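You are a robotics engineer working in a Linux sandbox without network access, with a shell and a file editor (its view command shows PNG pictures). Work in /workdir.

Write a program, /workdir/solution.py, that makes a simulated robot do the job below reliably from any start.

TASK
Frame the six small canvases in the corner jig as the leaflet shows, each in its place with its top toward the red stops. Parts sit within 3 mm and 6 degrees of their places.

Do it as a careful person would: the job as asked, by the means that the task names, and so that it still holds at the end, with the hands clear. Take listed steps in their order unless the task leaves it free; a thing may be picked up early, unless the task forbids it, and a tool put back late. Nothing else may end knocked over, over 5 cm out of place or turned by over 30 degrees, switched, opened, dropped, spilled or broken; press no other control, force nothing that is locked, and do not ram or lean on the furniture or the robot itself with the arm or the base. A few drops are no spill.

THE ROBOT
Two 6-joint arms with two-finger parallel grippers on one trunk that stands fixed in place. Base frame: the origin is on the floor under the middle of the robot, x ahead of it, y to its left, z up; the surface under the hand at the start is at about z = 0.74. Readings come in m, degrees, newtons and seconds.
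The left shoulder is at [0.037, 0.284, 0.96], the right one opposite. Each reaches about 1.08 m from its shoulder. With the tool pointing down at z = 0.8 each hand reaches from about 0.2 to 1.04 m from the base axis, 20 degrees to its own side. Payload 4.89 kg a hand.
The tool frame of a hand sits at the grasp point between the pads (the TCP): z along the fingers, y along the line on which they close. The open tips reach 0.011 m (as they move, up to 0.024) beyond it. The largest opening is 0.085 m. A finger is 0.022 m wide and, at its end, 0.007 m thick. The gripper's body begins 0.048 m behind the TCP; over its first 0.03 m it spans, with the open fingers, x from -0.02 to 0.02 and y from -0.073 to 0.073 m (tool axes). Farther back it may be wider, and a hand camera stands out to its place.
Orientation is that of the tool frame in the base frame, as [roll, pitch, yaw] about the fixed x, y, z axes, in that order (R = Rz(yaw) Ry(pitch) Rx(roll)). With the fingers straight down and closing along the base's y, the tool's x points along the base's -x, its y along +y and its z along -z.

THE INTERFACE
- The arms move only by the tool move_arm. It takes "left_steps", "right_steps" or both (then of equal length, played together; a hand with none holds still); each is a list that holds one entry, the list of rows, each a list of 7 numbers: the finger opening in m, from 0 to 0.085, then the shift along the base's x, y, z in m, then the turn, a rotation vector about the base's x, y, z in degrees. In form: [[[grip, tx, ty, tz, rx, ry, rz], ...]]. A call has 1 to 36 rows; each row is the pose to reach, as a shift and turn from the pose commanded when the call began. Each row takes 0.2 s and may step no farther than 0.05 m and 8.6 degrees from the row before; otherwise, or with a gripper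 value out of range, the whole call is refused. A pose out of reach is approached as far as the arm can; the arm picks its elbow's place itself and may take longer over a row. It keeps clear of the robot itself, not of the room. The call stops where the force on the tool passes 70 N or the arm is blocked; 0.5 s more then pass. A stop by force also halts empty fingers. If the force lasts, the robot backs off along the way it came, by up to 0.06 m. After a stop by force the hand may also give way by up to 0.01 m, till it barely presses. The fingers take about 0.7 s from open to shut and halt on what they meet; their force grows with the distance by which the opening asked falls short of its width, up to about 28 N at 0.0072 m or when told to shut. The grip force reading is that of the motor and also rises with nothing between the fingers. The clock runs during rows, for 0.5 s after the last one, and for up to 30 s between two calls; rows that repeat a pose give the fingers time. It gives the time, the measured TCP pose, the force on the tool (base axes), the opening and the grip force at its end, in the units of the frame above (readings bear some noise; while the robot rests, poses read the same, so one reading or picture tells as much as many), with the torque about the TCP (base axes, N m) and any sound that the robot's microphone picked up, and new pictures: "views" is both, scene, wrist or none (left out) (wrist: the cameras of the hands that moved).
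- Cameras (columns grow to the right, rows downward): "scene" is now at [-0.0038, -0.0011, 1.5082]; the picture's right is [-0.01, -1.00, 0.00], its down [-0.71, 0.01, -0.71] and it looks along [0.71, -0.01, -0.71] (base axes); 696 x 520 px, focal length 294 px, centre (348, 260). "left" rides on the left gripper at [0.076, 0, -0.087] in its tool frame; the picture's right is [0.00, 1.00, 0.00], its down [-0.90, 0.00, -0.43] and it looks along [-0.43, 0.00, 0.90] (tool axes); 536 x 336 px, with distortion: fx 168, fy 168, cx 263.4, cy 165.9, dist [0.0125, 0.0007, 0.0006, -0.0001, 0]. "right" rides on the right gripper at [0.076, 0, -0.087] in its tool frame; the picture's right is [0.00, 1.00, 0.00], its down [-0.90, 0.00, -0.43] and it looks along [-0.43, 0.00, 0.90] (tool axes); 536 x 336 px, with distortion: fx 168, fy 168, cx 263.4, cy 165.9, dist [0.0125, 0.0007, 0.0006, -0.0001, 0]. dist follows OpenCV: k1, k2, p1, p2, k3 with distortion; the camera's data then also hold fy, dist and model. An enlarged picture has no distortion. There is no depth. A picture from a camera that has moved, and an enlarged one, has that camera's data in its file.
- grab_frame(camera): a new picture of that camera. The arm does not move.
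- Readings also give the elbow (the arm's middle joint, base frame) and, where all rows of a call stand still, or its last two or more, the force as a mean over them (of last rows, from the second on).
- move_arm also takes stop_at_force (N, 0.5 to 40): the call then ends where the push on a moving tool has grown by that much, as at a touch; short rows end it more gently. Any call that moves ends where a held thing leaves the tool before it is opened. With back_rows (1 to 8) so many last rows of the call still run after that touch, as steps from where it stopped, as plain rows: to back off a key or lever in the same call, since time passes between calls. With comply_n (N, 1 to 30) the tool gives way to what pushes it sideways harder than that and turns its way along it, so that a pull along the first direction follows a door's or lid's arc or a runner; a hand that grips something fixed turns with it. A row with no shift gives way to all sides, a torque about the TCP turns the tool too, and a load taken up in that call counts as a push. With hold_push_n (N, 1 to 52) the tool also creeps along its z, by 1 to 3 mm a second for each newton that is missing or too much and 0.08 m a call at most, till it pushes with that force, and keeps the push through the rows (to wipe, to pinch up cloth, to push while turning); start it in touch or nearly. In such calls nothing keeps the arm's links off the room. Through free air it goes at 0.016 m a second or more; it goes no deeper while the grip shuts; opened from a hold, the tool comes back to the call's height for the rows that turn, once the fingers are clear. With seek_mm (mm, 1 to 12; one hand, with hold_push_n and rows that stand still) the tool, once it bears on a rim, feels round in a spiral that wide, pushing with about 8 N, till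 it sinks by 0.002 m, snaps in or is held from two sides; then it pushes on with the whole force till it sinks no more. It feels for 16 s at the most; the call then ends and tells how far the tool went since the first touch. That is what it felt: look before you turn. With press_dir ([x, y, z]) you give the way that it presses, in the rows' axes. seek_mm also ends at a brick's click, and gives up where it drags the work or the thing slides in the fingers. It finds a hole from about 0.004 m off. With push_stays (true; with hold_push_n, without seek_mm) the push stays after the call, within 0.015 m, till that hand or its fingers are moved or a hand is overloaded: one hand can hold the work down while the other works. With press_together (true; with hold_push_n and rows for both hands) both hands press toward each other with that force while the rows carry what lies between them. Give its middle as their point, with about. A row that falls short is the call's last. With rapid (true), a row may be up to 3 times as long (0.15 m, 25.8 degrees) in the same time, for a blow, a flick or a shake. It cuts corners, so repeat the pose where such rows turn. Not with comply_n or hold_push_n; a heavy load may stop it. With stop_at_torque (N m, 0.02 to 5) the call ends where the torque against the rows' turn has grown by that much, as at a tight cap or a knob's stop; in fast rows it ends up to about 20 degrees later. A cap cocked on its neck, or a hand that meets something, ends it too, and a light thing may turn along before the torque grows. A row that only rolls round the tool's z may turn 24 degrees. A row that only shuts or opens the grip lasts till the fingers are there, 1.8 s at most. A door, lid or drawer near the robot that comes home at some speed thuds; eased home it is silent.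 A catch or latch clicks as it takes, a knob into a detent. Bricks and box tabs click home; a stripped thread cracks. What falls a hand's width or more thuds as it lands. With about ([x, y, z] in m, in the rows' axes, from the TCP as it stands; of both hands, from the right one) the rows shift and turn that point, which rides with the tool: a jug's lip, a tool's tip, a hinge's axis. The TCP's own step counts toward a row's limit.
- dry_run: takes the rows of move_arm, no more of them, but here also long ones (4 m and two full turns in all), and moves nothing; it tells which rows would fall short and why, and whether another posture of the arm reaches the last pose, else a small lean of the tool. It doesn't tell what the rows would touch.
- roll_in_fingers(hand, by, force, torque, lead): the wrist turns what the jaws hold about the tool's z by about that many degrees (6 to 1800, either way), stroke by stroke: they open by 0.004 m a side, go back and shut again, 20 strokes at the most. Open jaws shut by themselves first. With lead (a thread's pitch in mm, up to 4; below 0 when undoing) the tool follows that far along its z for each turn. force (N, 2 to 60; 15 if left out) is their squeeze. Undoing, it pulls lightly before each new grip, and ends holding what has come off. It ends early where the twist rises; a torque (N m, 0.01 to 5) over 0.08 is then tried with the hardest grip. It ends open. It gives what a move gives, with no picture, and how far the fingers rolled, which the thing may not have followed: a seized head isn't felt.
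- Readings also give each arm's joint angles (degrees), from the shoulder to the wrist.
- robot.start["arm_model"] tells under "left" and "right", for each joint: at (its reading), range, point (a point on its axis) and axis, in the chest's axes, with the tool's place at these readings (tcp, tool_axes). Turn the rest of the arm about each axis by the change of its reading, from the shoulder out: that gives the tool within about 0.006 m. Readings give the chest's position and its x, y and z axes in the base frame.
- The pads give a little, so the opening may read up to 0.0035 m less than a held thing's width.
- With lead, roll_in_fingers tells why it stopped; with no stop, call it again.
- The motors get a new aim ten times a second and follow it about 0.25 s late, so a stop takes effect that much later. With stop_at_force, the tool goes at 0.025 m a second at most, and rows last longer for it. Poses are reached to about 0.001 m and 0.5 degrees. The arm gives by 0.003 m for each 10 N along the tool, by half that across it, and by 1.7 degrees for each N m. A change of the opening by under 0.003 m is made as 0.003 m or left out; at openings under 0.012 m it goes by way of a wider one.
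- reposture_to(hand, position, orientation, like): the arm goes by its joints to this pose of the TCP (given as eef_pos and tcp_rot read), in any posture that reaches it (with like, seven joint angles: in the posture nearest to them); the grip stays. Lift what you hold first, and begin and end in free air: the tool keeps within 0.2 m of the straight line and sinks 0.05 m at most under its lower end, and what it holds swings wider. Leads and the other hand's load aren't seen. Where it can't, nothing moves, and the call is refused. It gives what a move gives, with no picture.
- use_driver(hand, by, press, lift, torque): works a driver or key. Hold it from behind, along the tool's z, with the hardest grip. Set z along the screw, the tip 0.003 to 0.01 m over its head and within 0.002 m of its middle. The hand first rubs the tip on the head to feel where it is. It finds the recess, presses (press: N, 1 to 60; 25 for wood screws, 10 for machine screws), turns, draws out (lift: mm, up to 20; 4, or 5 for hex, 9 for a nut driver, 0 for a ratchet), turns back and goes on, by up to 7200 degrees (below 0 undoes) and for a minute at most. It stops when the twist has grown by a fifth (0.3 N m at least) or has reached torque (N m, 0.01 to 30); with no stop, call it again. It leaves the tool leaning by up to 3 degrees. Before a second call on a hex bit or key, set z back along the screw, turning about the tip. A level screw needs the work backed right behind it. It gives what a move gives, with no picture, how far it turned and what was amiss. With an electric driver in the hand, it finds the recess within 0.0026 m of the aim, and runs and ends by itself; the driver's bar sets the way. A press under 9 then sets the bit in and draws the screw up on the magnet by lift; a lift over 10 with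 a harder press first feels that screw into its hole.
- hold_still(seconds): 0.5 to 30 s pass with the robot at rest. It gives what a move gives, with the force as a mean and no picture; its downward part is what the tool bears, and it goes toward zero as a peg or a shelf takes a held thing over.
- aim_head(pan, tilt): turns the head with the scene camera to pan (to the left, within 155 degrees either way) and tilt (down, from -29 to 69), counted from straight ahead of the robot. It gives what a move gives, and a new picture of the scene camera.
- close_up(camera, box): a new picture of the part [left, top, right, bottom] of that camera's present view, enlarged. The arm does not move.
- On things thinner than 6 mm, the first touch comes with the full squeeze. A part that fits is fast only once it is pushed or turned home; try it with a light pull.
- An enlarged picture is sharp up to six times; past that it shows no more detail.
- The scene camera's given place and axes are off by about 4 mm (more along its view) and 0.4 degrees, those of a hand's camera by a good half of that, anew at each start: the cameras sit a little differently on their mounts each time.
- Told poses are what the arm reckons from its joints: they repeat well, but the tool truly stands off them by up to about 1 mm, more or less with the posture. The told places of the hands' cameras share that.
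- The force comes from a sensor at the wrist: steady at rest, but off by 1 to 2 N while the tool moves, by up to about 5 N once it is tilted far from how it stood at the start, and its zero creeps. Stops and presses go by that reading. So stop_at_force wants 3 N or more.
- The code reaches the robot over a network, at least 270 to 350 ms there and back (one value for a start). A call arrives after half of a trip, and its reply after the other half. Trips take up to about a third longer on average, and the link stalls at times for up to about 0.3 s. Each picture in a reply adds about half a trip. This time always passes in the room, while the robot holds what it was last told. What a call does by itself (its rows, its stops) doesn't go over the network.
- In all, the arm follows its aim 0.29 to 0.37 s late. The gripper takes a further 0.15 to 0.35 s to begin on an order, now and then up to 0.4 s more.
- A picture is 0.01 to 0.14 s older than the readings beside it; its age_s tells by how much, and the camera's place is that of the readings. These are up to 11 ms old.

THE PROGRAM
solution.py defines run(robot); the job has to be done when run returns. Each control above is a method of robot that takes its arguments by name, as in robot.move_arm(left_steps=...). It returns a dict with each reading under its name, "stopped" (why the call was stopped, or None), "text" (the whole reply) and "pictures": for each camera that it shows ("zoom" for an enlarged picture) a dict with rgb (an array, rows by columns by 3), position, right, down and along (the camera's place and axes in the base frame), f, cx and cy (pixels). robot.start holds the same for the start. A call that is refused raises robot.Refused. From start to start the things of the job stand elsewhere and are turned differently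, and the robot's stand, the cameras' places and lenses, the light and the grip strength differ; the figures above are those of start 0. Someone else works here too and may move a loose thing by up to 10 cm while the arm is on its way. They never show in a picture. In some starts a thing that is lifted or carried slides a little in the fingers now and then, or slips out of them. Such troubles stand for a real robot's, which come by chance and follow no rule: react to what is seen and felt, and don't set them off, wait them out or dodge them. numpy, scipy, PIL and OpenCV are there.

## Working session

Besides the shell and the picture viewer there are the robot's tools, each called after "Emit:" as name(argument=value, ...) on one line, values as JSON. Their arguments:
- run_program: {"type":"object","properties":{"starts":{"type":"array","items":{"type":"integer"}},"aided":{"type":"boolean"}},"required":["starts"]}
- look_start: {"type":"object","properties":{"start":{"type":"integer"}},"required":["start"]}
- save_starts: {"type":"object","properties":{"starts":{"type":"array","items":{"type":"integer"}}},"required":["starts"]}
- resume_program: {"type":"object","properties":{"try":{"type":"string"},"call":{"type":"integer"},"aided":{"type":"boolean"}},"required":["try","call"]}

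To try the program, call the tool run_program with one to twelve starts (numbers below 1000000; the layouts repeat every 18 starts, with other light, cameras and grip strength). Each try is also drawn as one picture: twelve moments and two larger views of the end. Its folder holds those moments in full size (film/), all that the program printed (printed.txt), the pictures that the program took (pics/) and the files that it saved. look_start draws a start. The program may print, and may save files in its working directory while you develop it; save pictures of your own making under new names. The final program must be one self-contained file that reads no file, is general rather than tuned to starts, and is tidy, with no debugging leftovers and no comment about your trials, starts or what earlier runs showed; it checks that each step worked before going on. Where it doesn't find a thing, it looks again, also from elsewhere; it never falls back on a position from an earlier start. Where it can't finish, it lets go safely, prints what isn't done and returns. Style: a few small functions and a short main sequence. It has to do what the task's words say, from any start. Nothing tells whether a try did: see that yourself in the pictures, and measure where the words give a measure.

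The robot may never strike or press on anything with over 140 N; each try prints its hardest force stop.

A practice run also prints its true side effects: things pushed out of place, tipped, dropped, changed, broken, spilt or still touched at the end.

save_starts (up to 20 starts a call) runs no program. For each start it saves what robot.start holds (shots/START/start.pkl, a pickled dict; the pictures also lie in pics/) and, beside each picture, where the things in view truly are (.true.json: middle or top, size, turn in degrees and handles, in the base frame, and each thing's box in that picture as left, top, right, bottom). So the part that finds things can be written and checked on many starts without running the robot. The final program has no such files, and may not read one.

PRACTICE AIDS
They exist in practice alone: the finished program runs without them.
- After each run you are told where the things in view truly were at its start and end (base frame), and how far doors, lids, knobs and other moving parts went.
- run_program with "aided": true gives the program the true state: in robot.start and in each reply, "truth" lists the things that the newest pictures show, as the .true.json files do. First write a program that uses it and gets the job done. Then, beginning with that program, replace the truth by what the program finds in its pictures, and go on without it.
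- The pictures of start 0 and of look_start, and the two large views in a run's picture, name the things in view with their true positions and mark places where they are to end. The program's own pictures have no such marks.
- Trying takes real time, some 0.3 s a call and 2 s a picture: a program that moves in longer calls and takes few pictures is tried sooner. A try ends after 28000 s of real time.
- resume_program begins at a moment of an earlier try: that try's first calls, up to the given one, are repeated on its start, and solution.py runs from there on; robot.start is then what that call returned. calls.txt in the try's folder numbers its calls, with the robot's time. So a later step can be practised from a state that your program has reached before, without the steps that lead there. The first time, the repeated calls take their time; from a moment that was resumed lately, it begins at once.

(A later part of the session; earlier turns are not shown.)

```bash
cd /workdir/dev; ls -la; wc -l p*.py; cat build.sh; cat p1_shapes.py
```

```text
total 6500
drwxr-xr-x 4 agent agent    4096 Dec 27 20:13 .
drwxr-xr-x 8 agent agent    4096 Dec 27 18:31 ..
-rw-r--r-- 1 agent agent    1800 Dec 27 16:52 base0.py
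-rwxr-xr-x 1 agent agent     259 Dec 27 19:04 build.sh
-rw-r--r-- 1 agent agent     260 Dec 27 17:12 data.py
-rw-r--r-- 1 agent agent    6552 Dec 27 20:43 dbg.py
-rw-r--r-- 1 agent agent     280 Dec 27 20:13 ed.py
-rw-r--r-- 1 agent agent    5624 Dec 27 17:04 fit0.py
-rw-r--r-- 1 agent agent  950870 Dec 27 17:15 g.png
-rw-r--r-- 1 agent agent 2409084 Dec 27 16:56 g2.png
-rw-r--r-- 1 agent agent     631 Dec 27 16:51 grid.py
-rw-r--r-- 1 agent agent 1487340 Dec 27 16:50 m0.png
-rw-r--r-- 1 agent agent 1503917 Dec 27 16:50 m1.png
-rw-r--r-- 1 agent agent   65696 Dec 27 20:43 main.py
-rw-r--r-- 1 agent agent    1359 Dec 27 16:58 meas1.py
-rw-r--r-- 1 agent agent    2768 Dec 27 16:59 meas2.py
-rw-r--r-- 1 agent agent    1042 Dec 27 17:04 meas3.py
-rw-r--r-- 1 agent agent    1435 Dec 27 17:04 meas4.py
-rw-r--r-- 1 agent agent     998 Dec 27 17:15 meas5.py
-rw-r--r-- 1 agent agent     937 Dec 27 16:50 mont.py
drwxr-xr-x 2 agent agent    4096 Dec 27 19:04 old
drwxr-xr-x 2 agent agent    4096 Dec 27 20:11 old2
-rw-r--r-- 1 agent agent   11839 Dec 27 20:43 p1_shapes.py
-rw-r--r-- 1 agent agent   13391 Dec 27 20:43 p2_vision.py
-rw-r--r-- 1 agent agent    2649 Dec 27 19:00 p2b_motifs.py
-rw-r--r-- 1 agent agent    6189 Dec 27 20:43 p3_arm.py
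-rw-r--r-- 1 agent agent   15122 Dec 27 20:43 p4_plan.py
-rw-r--r-- 1 agent agent   16506 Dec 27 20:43 p5_task.py
-rw-r--r-- 1 agent agent    1930 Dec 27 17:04 prm.pkl
-rw-r--r-- 1 agent agent    4380 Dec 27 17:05 prm2.pkl
-rw-r--r-- 1 agent agent     355 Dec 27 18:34 show.py
-rw-r--r-- 1 agent agent     687 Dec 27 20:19 summ.py
-rw-r--r-- 1 agent agent    2747 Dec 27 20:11 t_plan.py
-rw-r--r-- 1 agent agent    2329 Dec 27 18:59 t_rect.py
-rw-r--r-- 1 agent agent    1644 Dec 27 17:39 t_survey.py
-rw-r--r-- 1 agent agent     630 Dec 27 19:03 t_z.py
-rw-r--r-- 1 agent agent     476 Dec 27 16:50 tr.py
-rw-r--r-- 1 agent agent     653 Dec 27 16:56 util.py
-rw-r--r-- 1 agent agent    1069 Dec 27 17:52 x1.py
-rw-r--r-- 1 agent agent     961 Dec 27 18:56 x2.py
-rw-r--r-- 1 agent agent     464 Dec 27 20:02 x_wall.py
-rw-r--r-- 1 agent agent    1207 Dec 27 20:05 x_yaw.py
  294 p1_shapes.py
  252 p2_vision.py
   51 p2b_motifs.py
  127 p3_arm.py
  286 p4_plan.py
  362 p5_task.py
 1372 total
#!/bin/bash
cd /workdir/dev
cat p1_shapes.py p2_vision.py p2b_motifs.py p3_arm.py p4_plan.py p5_task.py > main.py
if [ -n "$1" ]; then cat main.py "$@" > ../solution.py; else cp main.py ../solution.py; fi
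python3 -m py_compile ../solution.py && wc -l main.py
"""Frames six small canvases in the corner jig, in the order of the leaflet.

The head camera finds the parts. Each is then measured by a hand camera, picked up,
measured again in the fingers over its seat, lowered until it bears, and checked.
Poses are 4 x 4 matrices in the base frame, in metres; outlines are given in mm.
"""
import functools
import itertools
from collections import Counter, namedtuple
from dataclasses import dataclass

import cv2
import numpy as np
from scipy import fft, ndimage, optimize
from scipy.spatial.transform import Rotation

MM = 0.001
DEG = np.pi / 180
TABLE_Z = 0.74
PLATE = 0.009
HOVER = 0.045
BORDER = 0.05
ATTEMPTS = 6


class Setback(Exception):
    """A step did not work, but may be tried anew."""


# ---------------------------------------------------------------- geometry

def pose(x=0.0, y=0.0, z=0.0, yaw=0.0):
    """A level pose; yaw in degrees."""
    c, s = np.cos(yaw * DEG), np.sin(yaw * DEG)
    return np.array([[c, -s, 0, x], [s, c, 0, y], [0, 0, 1, z], [0, 0, 0, 1.0]])


def turn(x=0.0, y=0.0, z=0.0):
    """A rotation vector in degrees, as a pose."""
    return twist([0, 0, 0, x * DEG, y * DEG, z * DEG])


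def twist(step):
    """A shift followed by a rotation vector in radians, as a pose."""
    result = pose(*step[:3])
    result[:3, :3] = cv2.Rodrigues(np.array(step[3:], float))[0]
    return result


def untwist(T):
    return np.r_[T[:3, 3], Rotation.from_matrix(T[:3, :3]).as_rotvec()]


def raised(at, height):
    return pose(z=height) @ at


def inv(T):
    return np.linalg.inv(T)


def apply(T, points):
    return np.asarray(points) @ T[:3, :3].T + T[:3, 3]


def yaw_of(T):
    return np.arctan2(T[1, 0], T[0, 0]) / DEG


def tilt_of(T):
    return np.arccos(np.clip(T[2, 2], -1, 1)) / DEG


def distance(A, B):
    return np.linalg.norm((A - B)[:3, 3])


def angle_between(A, B):
    return np.arccos(np.clip((np.sum(A[:3, :3] * B[:3, :3]) - 1) / 2, -1, 1)) / DEG


def wrap(degrees):
    return (degrees + 180) % 360 - 180


def unit(vectors):
    return vectors / (np.linalg.norm(vectors, axis=-1, keepdims=True) + 1e-12)


def cross(a, b):
    return np.array([a[1] * b[2] - a[2] * b[1], a[2] * b[0] - a[0] * b[2], a[0] * b[1] - a[1] * b[0]])


def plane(xs, ys, z):
    """A level grid of points; rows go with x, columns with y."""
    return np.stack(np.broadcast_arrays(xs[:, None], ys, z), -1)


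def leeway(x=0.0, y=0.0, z=0.0, rx=0.0, ry=0.0, rz=0.0):
    """How far a pose may be off along and about its axes, given in mm and degrees."""
    return np.array([x * MM, y * MM, z * MM, rx * DEG, ry * DEG, rz * DEG])


# ---------------------------------------------------------------- shapes

def rectangle(half_x, half_y, x=0.0, y=0.0):
    return np.array([[1, 1], [-1, 1], [-1, -1], [1, -1]]) * [half_x, half_y] + np.array([x, y], float)


def circle(radius, x, y):
    angles = np.arange(16) * np.pi / 8
    return np.c_[np.cos(angles), np.sin(angles)] * radius + [x, y]


def inset(outline, by):
    sides = unit(np.roll(outline, -1, 0) - outline)
    inward = np.sign(cv2.contourArea(np.float32(outline), True)) * sides[:, ::-1] * [-1, 1]
    before = np.roll(inward, 1, 0)
    return outline + by * (inward + before) / (1 + np.sum(inward * before, 1))[:, None]


def prism(outline, bottom, top):
    return [(outline, bottom), (outline, top)]


class Shape:
    """A solid made of lofts, each a list of (outline, height) rings."""

    def __init__(self, *lofts, spacing=2.0):
        edges, self.faces, self.spacing = [], [], spacing * MM
        for loft in lofts:
            rings = [np.c_[outline, np.full(len(outline), z)] * MM for outline, z in loft]
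            self.faces += [rings[0], rings[-1]]
            for ring in rings:
                edges += zip(ring, np.roll(ring, -1, 0))
            for low, high in zip(rings, rings[1:]):
                self.faces += list(np.stack([low, np.roll(low, -1, 0), np.roll(high, -1, 0), high], 1))
                if len(low) < 16:
                    edges += zip(low, high)
        self.points, self.tangents = sample_edges(edges, self.spacing)
        self.corners = np.unique(np.vstack(self.faces), axis=0)
        self.triangles = np.array([f[[0, i, i + 1]] for f in self.faces for i in range(1, len(f) - 1)])
        self.face_starts = np.cumsum([0] + [len(f) - 2 for f in self.faces[:-1]])

    def hides(self, points, eye):
        """Which points lie behind the solid, seen from the eye (all in its own frame)."""
        a, b, c = np.float32(self.triangles - eye).transpose(1, 0, 2)
        rays = np.float32(points - eye)
        u, v, w = rays @ np.cross(a, b).T, rays @ np.cross(b, c).T, rays @ np.cross(c, a).T
        share = np.sum(a * np.cross(b, c), 1) / (u + v + w + 1e-20)
        limit = 1 - 0.3 * MM / np.linalg.norm(rays, axis=1, keepdims=True)
        hits = (np.sign(u) == np.sign(v)) & (np.sign(u) == np.sign(w)) & (share > 0) & (share < limit)
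        return np.logical_xor.reduceat(hits, self.face_starts, axis=1).any(1)


def sample_edges(edges, spacing):
    points, tangents = [], []
    for a, b in edges:
        count = max(1, round(np.linalg.norm(b - a) / spacing))
        points.append(a + np.outer((np.arange(count) + 0.5) / count, b - a))
        tangents.append(np.tile(unit(b - a), (count, 1)))
    return np.vstack(points), np.vstack(tangents)


# A grip: its place across the part (mm), the direction across the jaws' line of closing (degrees), the
# width between the jaws (mm), the tips' height (mm) for seating the part (None if it cannot be seated
# so), at the lowest and at the highest, and how far the jaws may stand askew to the part's sides (degrees).
Grip = namedtuple("Grip", "y yaw width height lowest highest skew")


@dataclass(eq=False)
class Kind:
    """A kind of part. It looks alike after a turn by period degrees. The hull holds all that stands
    out, gripped is its shape between the jaws, and these close by squeeze (mm) beyond its width."""
    name: str
    shape: Shape
    period: int = 180
    grips: tuple = ()
    most_lean: int = 54
    squeeze: float = 8
    hull: Shape = None
    gripped: Shape = None

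    def __post_init__(self):
        self.hull, self.gripped = self.hull or self.shape, self.gripped or self.shape


@dataclass(eq=False)
class Seat:
    """A place in the jig, the seats of the parts that make that place, and how far above it the jaws let go."""
    kind: Kind
    at: np.ndarray
    supports: tuple = ()
    motif: str = None
    drop: float = 0.0

    @property
    def name(self):
        return f"{self.motif} canvas" if self.motif else self.kind.name

    def takes(self, part):
        return part.kind is self.kind and part.motif == self.motif

    def goals(self, jig):
        either_way = self.kind in (KEY, BATTEN) or self.motif == "zebra"
        return [jig @ self.at @ pose(yaw=yaw) for yaw in ((0, 180) if either_way else (0,))]


def bar_kind(name, half_length, pegs):
    along, into = np.array([-1, -1]) / 2 ** 0.5, np.array([-1, 1]) / 2 ** 0.5
    notch = np.array([half_length - 30, -8]) + np.array(
        [-4.3 * along, -7.0 * along + 12.2 * into, 7.0 * along + 12.2 * into, 4.3 * along])
    end = np.vstack([[half_length - 10, 12], notch, [half_length - 44, -22]])
    flange = np.vstack([end, end[::-1] * [-1, 1]])
    rim = np.array([[half_length, 22], [-half_length, 22], [10 - half_length, 12], [half_length - 10, 12]])
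    pins = [[(circle(3, x, -3), 8), (circle(3, x, -3), 13), (circle(2, x, -3), 15.5)] for x in pegs]
    shape = Shape(prism(flange, 0, 8), prism(rim, 0, 24), *pins, spacing=2.5)
    return Kind(name, shape, 360, (Grip(17, 0, 10, 11, 10, 16, 0),), most_lean=36)


def key_kind():
    bow = np.array([[12, 6.8], [0, 4.05], [-12, 6.8], [-12, -6.8], [0, -4.05], [12, -6.8]])
    shape = Shape([(inset(bow, 1.3), 0), (bow, 1.3), (bow, 13.7), (inset(bow, 1.3), 15)], spacing=0.8)
    return Kind("bow tie key", shape, grips=(Grip(0, 0, 13.6, 7, 2.5, 10, 50), Grip(0, 90, 24, None, 2.5, 10, 10)))


def batten_kind():
    strip, pads = rectangle(103, 12), [rectangle(14.7, 24.7, x) for x in (-66, 0, 66)]
    holes = [[(circle(3.6, x, 0), 8)] for x in (-92, 92)]
    blocks = [[(pad, 8), (pad, 14), (inset(pad, 1.5), 16)] for pad in pads]
    shape = Shape(prism(strip, 0, 8), *blocks, *holes, spacing=2.5)
    return Kind("batten", shape, grips=(Grip(0, 0, 49.4, 4, 2.5, 9, 10), Grip(0, 90, 29.4, 9.2, 9, 9, 0)), most_lean=36)


def canvas_kind():
    face = rectangle(25, 35)
    grips = (Grip(0, 90, 50, 4, 2.5, 8, 30), Grip(0, 0, 70, None, 2.5, 8, 10))
    hull = Shape(prism(face, 0, 15), prism(rectangle(20, 30), 0, 22))
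    return Kind("canvas", Shape(prism(face, 0, 14), spacing=1.5), grips=grips, squeeze=3.3, hull=hull,
                gripped=Shape(prism(face - np.sign(face) * [0.5, 0], 0, 14), spacing=1.5))


def jig_kind():
    """The origin lies on the plate, x points to the red stops."""
    plate, label = rectangle(124, 140), rectangle(5.6, 30, 115.3)
    corner = np.array([[0, 0], [0, -40], [14, -40], [14, 14], [-40, 14], [-40, 0]]) + [101.6, 117.6]
    stops = [corner * signs for signs in itertools.product((1, -1), repeat=2)]
    blocks = [[(stop, 0), (stop, 8.7), (inset(stop, 1.5), 12)] for stop in stops]
    shape = Shape(prism(plate, -PLATE / MM, 0), [(label, 0)], *blocks, spacing=3)
    return Kind("jig", shape)


def tip_reach(opening):
    """How far the finger tips lie beyond the TCP."""
    return np.interp(opening / MM, [14, 30, 50, 70, 85], [24.1, 23.5, 20.8, 16.2, 11]) * MM


def finger_pads(opening):
    tip, half = tip_reach(opening) / MM, opening / MM / 2
    pads = [rectangle(11, 3.3, 0, side * (half + 3.3)) for side in (1, -1)]
    return [[(pad, tip - 37.6), (pad, tip - 3.2), (pad * [0.7, 1], tip)] for pad in pads]


@functools.lru_cache(maxsize=None)
def gripper_shape(opening):
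    """Fingers and palm in the tool frame."""
    tip, half = tip_reach(opening) / MM, opening / MM / 2
    links = [[(rectangle(20, 30, 0, side * 43), -70), (rectangle(14, 14, 0, side * (half + 14)), tip - 40),
              (rectangle(7.5, 4.5, 0, side * (half + 6)), tip - 14)] for side in (1, -1)]
    return Shape(*finger_pads(opening), *links, prism(rectangle(32, 40), -120, -48), spacing=4)


LONG_BAR = bar_kind("long bar", 116.8, [])
SHORT_BAR = bar_kind("short bar", 100.8, [-42, 42])
KEY, BATTEN, CANVAS, JIG = key_kind(), batten_kind(), canvas_kind(), jig_kind()
KEY_MIDDLE = pose(z=7.5 * MM)
# The wrist, the camera and the box across from it, in the tool frame.
WRIST = Shape(prism(circle(42, 0, 0)[::2], -300, -100), prism(rectangle(18, 16, 78), -115, -80),
              prism(rectangle(12, 22, -43), -125, -85), spacing=8)
# The leaflet leans back; its origin is the middle of its foot.
LEAFLET = Shape([(rectangle(0.5, 210), 0), (rectangle(0.5, 210, 151), 262)], spacing=6)
LEAFLET_SHADE = Shape([(rectangle(0.5, 217, -6), -10), (rectangle(0.5, 217, 155), 269)], spacing=100)

# The leaflet's steps. The rows of canvases are listed from left to right.
LONG_SEATS = {x: Seat(LONG_BAR, pose(x * 0.079, 0, 0, -90 * x)) for x in (1, -1)}
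SHORT_SEATS = {y: Seat(SHORT_BAR, pose(0, y * 0.095, 0, 90 - 90 * y)) for y in (1, -1)}
KEY_SEATS = [Seat(KEY, pose(x * 0.071, y * 0.087, 0, -45 * x * y), (LONG_SEATS[x], SHORT_SEATS[y]), drop=4 * MM)
             for x in (1, -1) for y in (1, -1)]
BATTEN_SEATS = {x: Seat(BATTEN, pose(x * 0.042, 0, 0.008, 90), tuple(SHORT_SEATS.values())) for x in (1, -1)}
ROWS = [[Seat(CANVAS, pose(x * 0.042, y, 0.016, -90), (BATTEN_SEATS[x],), motif)
         for y, motif in zip((0.066, 0, -0.066), motifs)]
        for x, motifs in ((1, ("dandelion", "zebra", "ladybird")), (-1, ("leopard", "ginkgo", "knot")))]
STEPS = [list(LONG_SEATS.values()), list(SHORT_SEATS.values()), KEY_SEATS, list(BATTEN_SEATS.values()), *ROWS]
SEATS = [seat for step in STEPS for seat in step]
```

```bash
cd /workdir/dev; cat p2_vision.py; cat p2b_motifs.py | cut -c1-200
```

```text
# ---------------------------------------------------------------- pictures

def told_pose(picture):
    camera = pose(*picture["position"])
    camera[:3, :3] = Rotation.from_matrix(np.c_[picture["right"], picture["down"], picture["along"]]).as_matrix()
    return camera


class View:
    """A picture without distortion, and the pose of its camera."""

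    def __init__(self, picture, camera):
        self.camera, self.rgb, self.f = camera, picture["rgb"], picture["f"]
        self.centre = np.array([picture["cx"], picture["cy"]]) - 0.5
        self.size = np.array(self.rgb.shape[1::-1])
        self.tone = cv2.GaussianBlur(np.sqrt(self.rgb + np.float32(4)), (0, 0), 0.8)
        self.blockers, self.unexplained = [], np.ones(self.rgb.shape[:2], np.float32)

    def project(self, points):
        local = apply(inv(self.camera), points)
        return local[..., :2] / np.maximum(local[..., 2:], 1e-3) * self.f + self.centre

    def shows(self, points, blockers=()):
        pixels = self.project(points)
        seen = np.all((pixels > 2) & (pixels < self.size - 3), axis=1)
        for shape, at in [*blockers, *self.blockers]:
            if seen.any():
                back = inv(at)
                seen[seen] = ~shape.hides(apply(back, points[seen]), apply(back, self.camera[:3, 3]))
        return seen

    def tones_at(self, pixels):
        return cv2.remap(self.tone, np.float32(pixels), None, cv2.INTER_LINEAR, borderMode=cv2.BORDER_REPLICATE)

    def colours_at(self, points):
        return self.tones_at(self.project(points)[None])[0] ** 2

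    def weights_at(self, pixels):
        return cv2.remap(self.unexplained, np.float32(pixels), None, cv2.INTER_NEAREST)

    def explain(self, solids):
        """From now on, the edges of these solids count for nothing."""
        for shape, at in solids:
            seen = self.shows(apply(at, shape.points), solids)
            ends = shape.points[seen, None] + shape.tangents[seen, None] * [[-shape.spacing / 2], [shape.spacing / 2]]
            width = int(2 + 2 * MM * self.f / distance(at, self.camera))
            cv2.polylines(self.unexplained, list(np.int32(np.rint(self.project(apply(at, ends))))), False, 0, width)


def stitch(tiles):
    """Joins enlarged pictures that were taken from one place into one picture."""
    f = tiles[0]["f"]
    corners = [(np.array([[0, 0], t["rgb"].shape[1::-1]]) - [t["cx"], t["cy"]]) * f / t["f"] for t in tiles]
    low, high = np.min(corners, (0, 1)), np.max(corners, (0, 1))
    rgb = np.zeros((*np.int32(high - low)[::-1], 3), np.uint8)
    for tile, (corner, _) in zip(tiles, corners):
        scale = f / tile["f"]
        matrix = np.c_[np.eye(2) * scale, corner - low + (scale - 1) / 2]
        cv2.warpAffine(tile["rgb"], matrix, rgb.shape[1::-1], rgb, cv2.INTER_CUBIC, cv2.BORDER_TRANSPARENT)
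    return dict(tiles[0], rgb=rgb, cx=-low[0], cy=-low[1])


# ---------------------------------------------------------------- fitting a shape to a picture

def edge_samples(view, shape, at, pivot, blockers):
    """Pixels on the shape's visible edges, their normals, and how a twist moves them across."""
    points = apply(at, shape.points)
    seen = view.shows(points, [(shape, at), *blockers])
    points, tangents = points[seen], shape.tangents[seen] @ at[:3, :3].T
    pixels = view.project(points)
    normals = unit(view.project(points + tangents * 1e-4) - pixels)[:, ::-1] * [-1, 1]
    moved = [view.project(apply(pivot @ twist(step) @ inv(pivot), points)) for step in np.eye(6) * 1e-5]
    return pixels, normals, np.sum((np.array(moved) - pixels) * normals, 2).T / 1e-5


def edges_across(view, pixels, normals, reach):
    """Strength (0 to 1) and exact offset of the edges within reach of each pixel, at half-pixel steps."""
    offsets = np.arange(-2 * reach - 2, 2 * reach + 3) / 2
    lines = pixels[:, None] + normals[:, None] * offsets[:, None]
    tones = sum(view.tones_at(lines + normals[:, None, ::-1] * [-s, s]) for s in (-2.4, -0.8, 0.8, 2.4)) / 4
    slope = np.linalg.norm(tones[:, 2:] - tones[:, :-2], axis=2)
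    before, here, after = slope[:, :-2], slope[:, 1:-1], slope[:, 2:]
    strength = (here > before) * (here >= after) * here ** 2 / (here ** 2 + 0.4 ** 2) * view.weights_at(lines[:, 2:-2])
    return np.float32(strength), offsets[2:-2] + 0.25 * (before - after) / (before - 2 * here + after - 1e-6)


def search_step(view, pixels, normals, jacobian, basis):
    """Tries a grid of twists within the basis; gives the best, a narrower basis and the grid's pitch."""
    _, effects, axes = np.linalg.svd(jacobian @ basis / len(pixels) ** 0.5, full_matrices=False)
    basis, pitch = basis @ axes.T, 0.4
    while np.prod(2 * np.round(effects / pitch) + 1) > 3000:
        pitch *= 1.1
    grids = [np.arange(-n, n + 1) * pitch / (e + 1e-9) for e, n in zip(effects, np.round(effects / pitch))]
    trials = np.stack(np.meshgrid(*grids), -1).reshape(-1, len(grids))
    shifts = np.float32(trials) @ np.float32(jacobian @ basis).T
    reach = int(min(np.abs(shifts).max() + 3 * pitch + 2, 250))
    width = 2 * int(2 * pitch) + 3
    strength = cv2.blur(cv2.dilate(edges_across(view, pixels, normals, reach)[0], np.ones((1, width))), (width, 1))
    columns = np.clip(np.rint(2 * (shifts + reach)), 0, 4 * reach).astype(int)
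    scores = strength[np.arange(len(pixels)), columns].mean(1) - 0.005 * np.sum(trials ** 2, 1)
    return basis @ trials[scores.argmax()], basis * np.minimum(1, 3 * pitch / (effects + 1e-9)), pitch


def fit(view, shape, guess, span, blockers=(), pivot=np.eye(4)):
    """The pose within span of the guess at which the shape's edges lie on the picture's, and a score
    from 0 to 1. The span holds along and about the pivot, a frame fixed in the shape."""
    at, basis, pitch = guess, np.diag(span)[:, span > 0], np.inf
    for _ in range(8):
        pixels, normals, jacobian = edge_samples(view, shape, at, at @ pivot, blockers)
        if len(pixels) < 12:
            return guess, 0.0
        if pitch < 0.7:
            break
        step, basis, pitch = search_step(view, pixels, normals, jacobian, basis)
        at = at @ pivot @ twist(step) @ inv(pivot)
    strength, offsets = edges_across(view, pixels, normals, 4)
    moved = untwist(inv(guess @ pivot) @ at @ pivot) / (span + 1e-9) * (span > 0)
    jacobian, step, rows = jacobian * span, np.zeros(6), np.arange(len(pixels))
    for tolerance in (1.5, 1.0, 0.7, 0.7, 0.7):
        support = strength * np.exp(-0.5 * ((offsets - (jacobian @ step)[:, None]) / tolerance) ** 2)
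        best = support.argmax(1)
        weighted = jacobian.T * support[rows, best]
        step = np.linalg.solve(weighted @ jacobian + 4 * np.eye(6), weighted @ offsets[rows, best] - 4 * moved)
    return at @ pivot @ twist(step * span) @ inv(pivot), float(support.max(1).mean())


# ---------------------------------------------------------------- finding things on the table

class Finder:
    """Slides a shape's level edges over a picture that is laid flat at the height of each."""
    CELL = 2 * MM

    def __init__(self, view, low, high):
        self.view, self.low, self.spectra = view, np.array(low), {}
        self.middle = (self.low + high) / 2
        self.size = [fft.next_fast_len(int(n)) for n in (high - self.low) / self.CELL]

    def spectrum(self, level):
        """Of the edges in a plane: complex numbers whose angle is twice that of the edge."""
        if level not in self.spectra:
            xs, ys = [a + (np.arange(2 * n) - 0.5) * self.CELL / 2 for a, n in zip(self.low, self.size)]
            pixels = self.view.project(plane(xs, ys, level * self.CELL))
            along_x, along_y = np.gradient(self.view.tones_at(pixels), axis=(0, 1))
            field = np.sum((along_x + 1j * along_y) ** 2, 2) * self.view.weights_at(pixels)
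            field = (field / (np.abs(field) + 0.3 ** 2)).reshape(self.size[0], 2, -1, 2).mean((1, 3))
            self.spectra[level] = fft.fft2(np.complex64(ndimage.gaussian_filter(field, 0.7)))
        return self.spectra[level]

    def scores(self, shape, at):
        eye = apply(inv(pose(*self.middle) @ at), self.view.camera[:3, 3])
        tangents = shape.tangents @ at[:3, :3].T
        seen = ~shape.hides(shape.points, eye) & (np.abs(tangents[:, 2]) < 0.3)
        cells = np.rint(apply(at, shape.points[seen]) / self.CELL).astype(int)
        edges, total = -(tangents[seen] @ [1, 1j, 0]) ** 2, 0
        for level in np.unique(cells[:, 2]):
            template, here = np.zeros(self.size, np.complex64), cells[:, 2] == level
            np.add.at(template, tuple((cells[here, :2] % self.size).T), edges[here])
            total = total + self.spectrum(level) * fft.fft2(template).conj()
        return fft.ifft2(total).real / len(cells)

    def candidates(self, kind, resting):
        """The likely poses of a kind, best first; resting gives its height and lean."""
        radius = np.linalg.norm(kind.shape.corners[:, :2], axis=1).max()
        best, yaws = np.full(self.size, -1.0), np.zeros(self.size)
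        for yaw in np.arange(0, kind.period, 0.005 / radius / DEG):
            scores = self.scores(kind.shape, pose(yaw=yaw) @ resting)
            yaws[scores > best] = yaw
            best = np.maximum(best, scores)
        cells = np.argwhere(best == ndimage.maximum_filter(best, 5))
        cells = cells[np.argsort(-best[tuple(cells.T)])[:1000]]
        return [pose(*(self.low + cell * self.CELL), 0, yaws[tuple(cell)]) @ resting for cell in cells]


def footprint(shape, at):
    return cv2.convexHull(np.float32(apply(at, shape.corners)[:, :2] / MM))


def overlap(outline, other):
    """The share of a footprint that another one covers."""
    return cv2.intersectConvexConvex(outline, other)[0] / cv2.contourArea(outline)


def find_table(view):
    """The corners (near right, far left) of the dark table top's part that the arms reach."""
    xs, ys = np.arange(0.25, 1.35, 2 * MM), np.arange(-0.85, 0.6, 2 * MM)
    light = view.tones_at(view.project(plane(xs, ys, TABLE_Z))).sum(2)
    profile = np.median(light[:, (ys > 0.25) & (ys < 0.55)], axis=1)
    back = np.argmax(np.diff(profile) * (xs[1:] > 0.85))
    front = np.argmax(np.diff(profile) * (np.abs(xs[back] - xs[1:] - 0.58) < 0.1))
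    right = np.argmin(np.diff(np.percentile(light[front + 10:back - 10], 20, axis=0)) * (ys[1:] < -0.4))
    return np.array([xs[front], ys[right]]) + MM, np.array([xs[back], ys[-1]]) + MM


def find_jig(view, low, high):
    guesses = Finder(view, low, high).candidates(JIG, pose(z=TABLE_Z + PLATE))[:2]
    at, score = max((fit(view, JIG.shape, guess, leeway(5, 5, rz=3)) for guess in guesses), key=lambda f: f[1])
    if score < 0.3:
        raise Setback("the jig is not seen")
    stops = np.array([[0.108, y, 0.012] for y in (-0.124, -0.1, 0.1, 0.124)])

    def redness(turned):
        colours = view.colours_at(apply(turned, stops))
        return np.median(colours[:, 0] / colours[:, 1])
    return max(at, at @ pose(yaw=180), key=redness)


def find_parts(view, finder, kinds, taken):
    """(kind, pose) for as many of the listed kinds as the picture shows outside the taken footprints."""
    found, taken = [], list(taken)

    def share_shown(kind, at):
        outline = footprint(kind.shape, at)
        is_free = all(overlap(outline, other) < 0.15 for other in taken)
        return is_free and view.shows(apply(at, kind.shape.points[::3])).mean()

    for group in ([LONG_BAR, SHORT_BAR, BATTEN], [CANVAS], [KEY]):
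        wanted, fits = [kind for kind in kinds if kind in group], []
        for kind in filter(wanted.count, group):
            guesses = (at for at in finder.candidates(kind, pose(z=TABLE_Z)) if share_shown(kind, at) > 0.5)
            for guess in itertools.islice(guesses, 25):
                at, score = fit(view, kind.shape, guess, leeway(6, 6, 3, rz=20 if kind is KEY else 5))
                fits.append((kind, at, score * share_shown(kind, at) ** 0.5))
        for kind, at, score in sorted(fits, key=lambda f: -f[2]):
            if score > (0.35 if kind is BATTEN else 0.46) and kind in wanted and share_shown(kind, at):
                found.append((kind, at))
                taken.append(footprint(kind.shape, at))
                wanted.remove(kind)
    return found


def resting_poses(kind):
    """Heights at which a part may have come to rest on others; a key may also lie on a side or an end."""
    rests = [np.eye(4)]
    if kind is KEY:
        rests += [pose(z=z * MM) @ tipped @ inv(KEY_MIDDLE) for z, tipped in ((6.8, turn(x=90)), (12, turn(y=90)))]
    return [raised(rest, TABLE_Z + z * MM) for rest in rests for z in (0, 9, 17, 27, 38)]


def find_stray(view, kind, around, could_rest):
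    """The likeliest pose of a part near a point, however it has fallen, and its score."""
    def is_possible(at):
        return could_rest(kind, at) and view.shows(apply(at, kind.shape.points)).mean() > 0.7

    finder, fits = Finder(view, around[:2] - 0.2, around[:2] + 0.2), [(np.eye(4), 0.0)]
    for resting in resting_poses(kind):
        for guess in itertools.islice(filter(is_possible, finder.candidates(kind, resting)), 3):
            for lean in (0, 16):
                at, score = fit(view, kind.shape, guess, leeway(4, 4, 5, lean, lean, 8))
                if angle_between(at, guess) < 35 and is_possible(at):
                    fits.append((at, score))
    return max(fits, key=lambda f: f[1])


# ---------------------------------------------------------------- telling the canvases apart

def rosette(x, y, first):
    arcs = [(first + 120 * third + np.array([-30, 0, 30])) * DEG for third in range(3)]
    return [(9, [(x, y)] * 2)] + [(3, np.c_[np.cos(arc), np.sin(arc)] * 6.5 + [x, y]) for arc in arcs]


# What stands out on each canvas, top up, as strokes (width, points); width 0 fills an outline.
# The zebra looks the same after a half turn, so either of its ends serves as the top.
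MOTIFS = {
    "dandelion": [(34, [(0, 13)] * 2), (3, [(0, -5), (3, -18), (0, -30), (-10, -22), (-17, -11)])],
    "zebra": [(5, [(-21, y - 3), (-14, y + 1), (-8, y + 3), (8, y - 3), (14, y - 1), (21, y + 3)])
              for y in np.linspace(-27, 27, 5)],
    "ladybird": [(16, [(0, 16.5)] * 2), (3.5, [(0, 5), (2.5, -14), (-2, -30)]),
                 (3.5, [(-18, -8), (-12, -20), (-2, -30), (11, -18), (17.5, -2)])],
    "leopard": [stroke for spot in ((-11, 23, 35), (12, 17, 59), (0, 0, 41), (-12, -17, 23), (11, -23, 47))
                for stroke in rosette(*spot)],
    "ginkgo": [(0, [(0, -5.5), (19, 10), (14, 21), (5, 27), (0, 23), (-5, 27), (-14, 21), (-19, 10)]),
               (3, [(0, -5), (2, -18), (-3, -31)])],
    "knot": [(0, [(-2, 30), (5, 28), (10, 22), (15, 16), (18, 2), (16.5, -9), (11, -19), (5, -27), (0, -26.5),
                  (-11, -23), (-16, -14), (-18.5, -3), (-16, 12), (-12, 20), (-5, 25)])],
}
FACE_X, FACE_Y = np.meshgrid(np.arange(-23.5, 24, 0.5), np.arange(-33.5, 34, 0.5))


def outlines_of(face):
    """A canvas's face without its shading, scaled to unit length."""
    detail = np.tanh(3 * (cv2.GaussianBlur(face, (0, 0), 1.2) - cv2.GaussianBlur(face, (0, 0), 5)))
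    return unit((detail - detail.mean()).ravel())


@functools.lru_cache(maxsize=None)
def sketch(motif):
    face = np.zeros(FACE_X.shape, np.float32)
    for width, points in MOTIFS[motif]:
        line = [np.int32(np.rint((np.array(points) - [FACE_X.min(), FACE_Y.min()]) * 8))]
        if width:
            cv2.polylines(face, line, False, -1, int(2 * width - 1), shift=2)
        else:
            cv2.fillPoly(face, line, -1, shift=2)
    return outlines_of(face)


def likeness(view, at, motif):
    """How much a canvas looks like the motif, from -1 to 1: as its pose has it, and after a half turn."""
    faces = [view.tones_at(view.project(apply(at, np.stack([FACE_X, FACE_Y, np.full_like(FACE_X, z)], -1) * MM)))
             for z in (14.5, 15.5, 16.5)]
    faces = [outlines_of(2 * np.log(face).mean(2)) for face in faces]
    return np.max([[face @ sketch(motif), face[::-1] @ sketch(motif)] for face in faces], axis=0)
```

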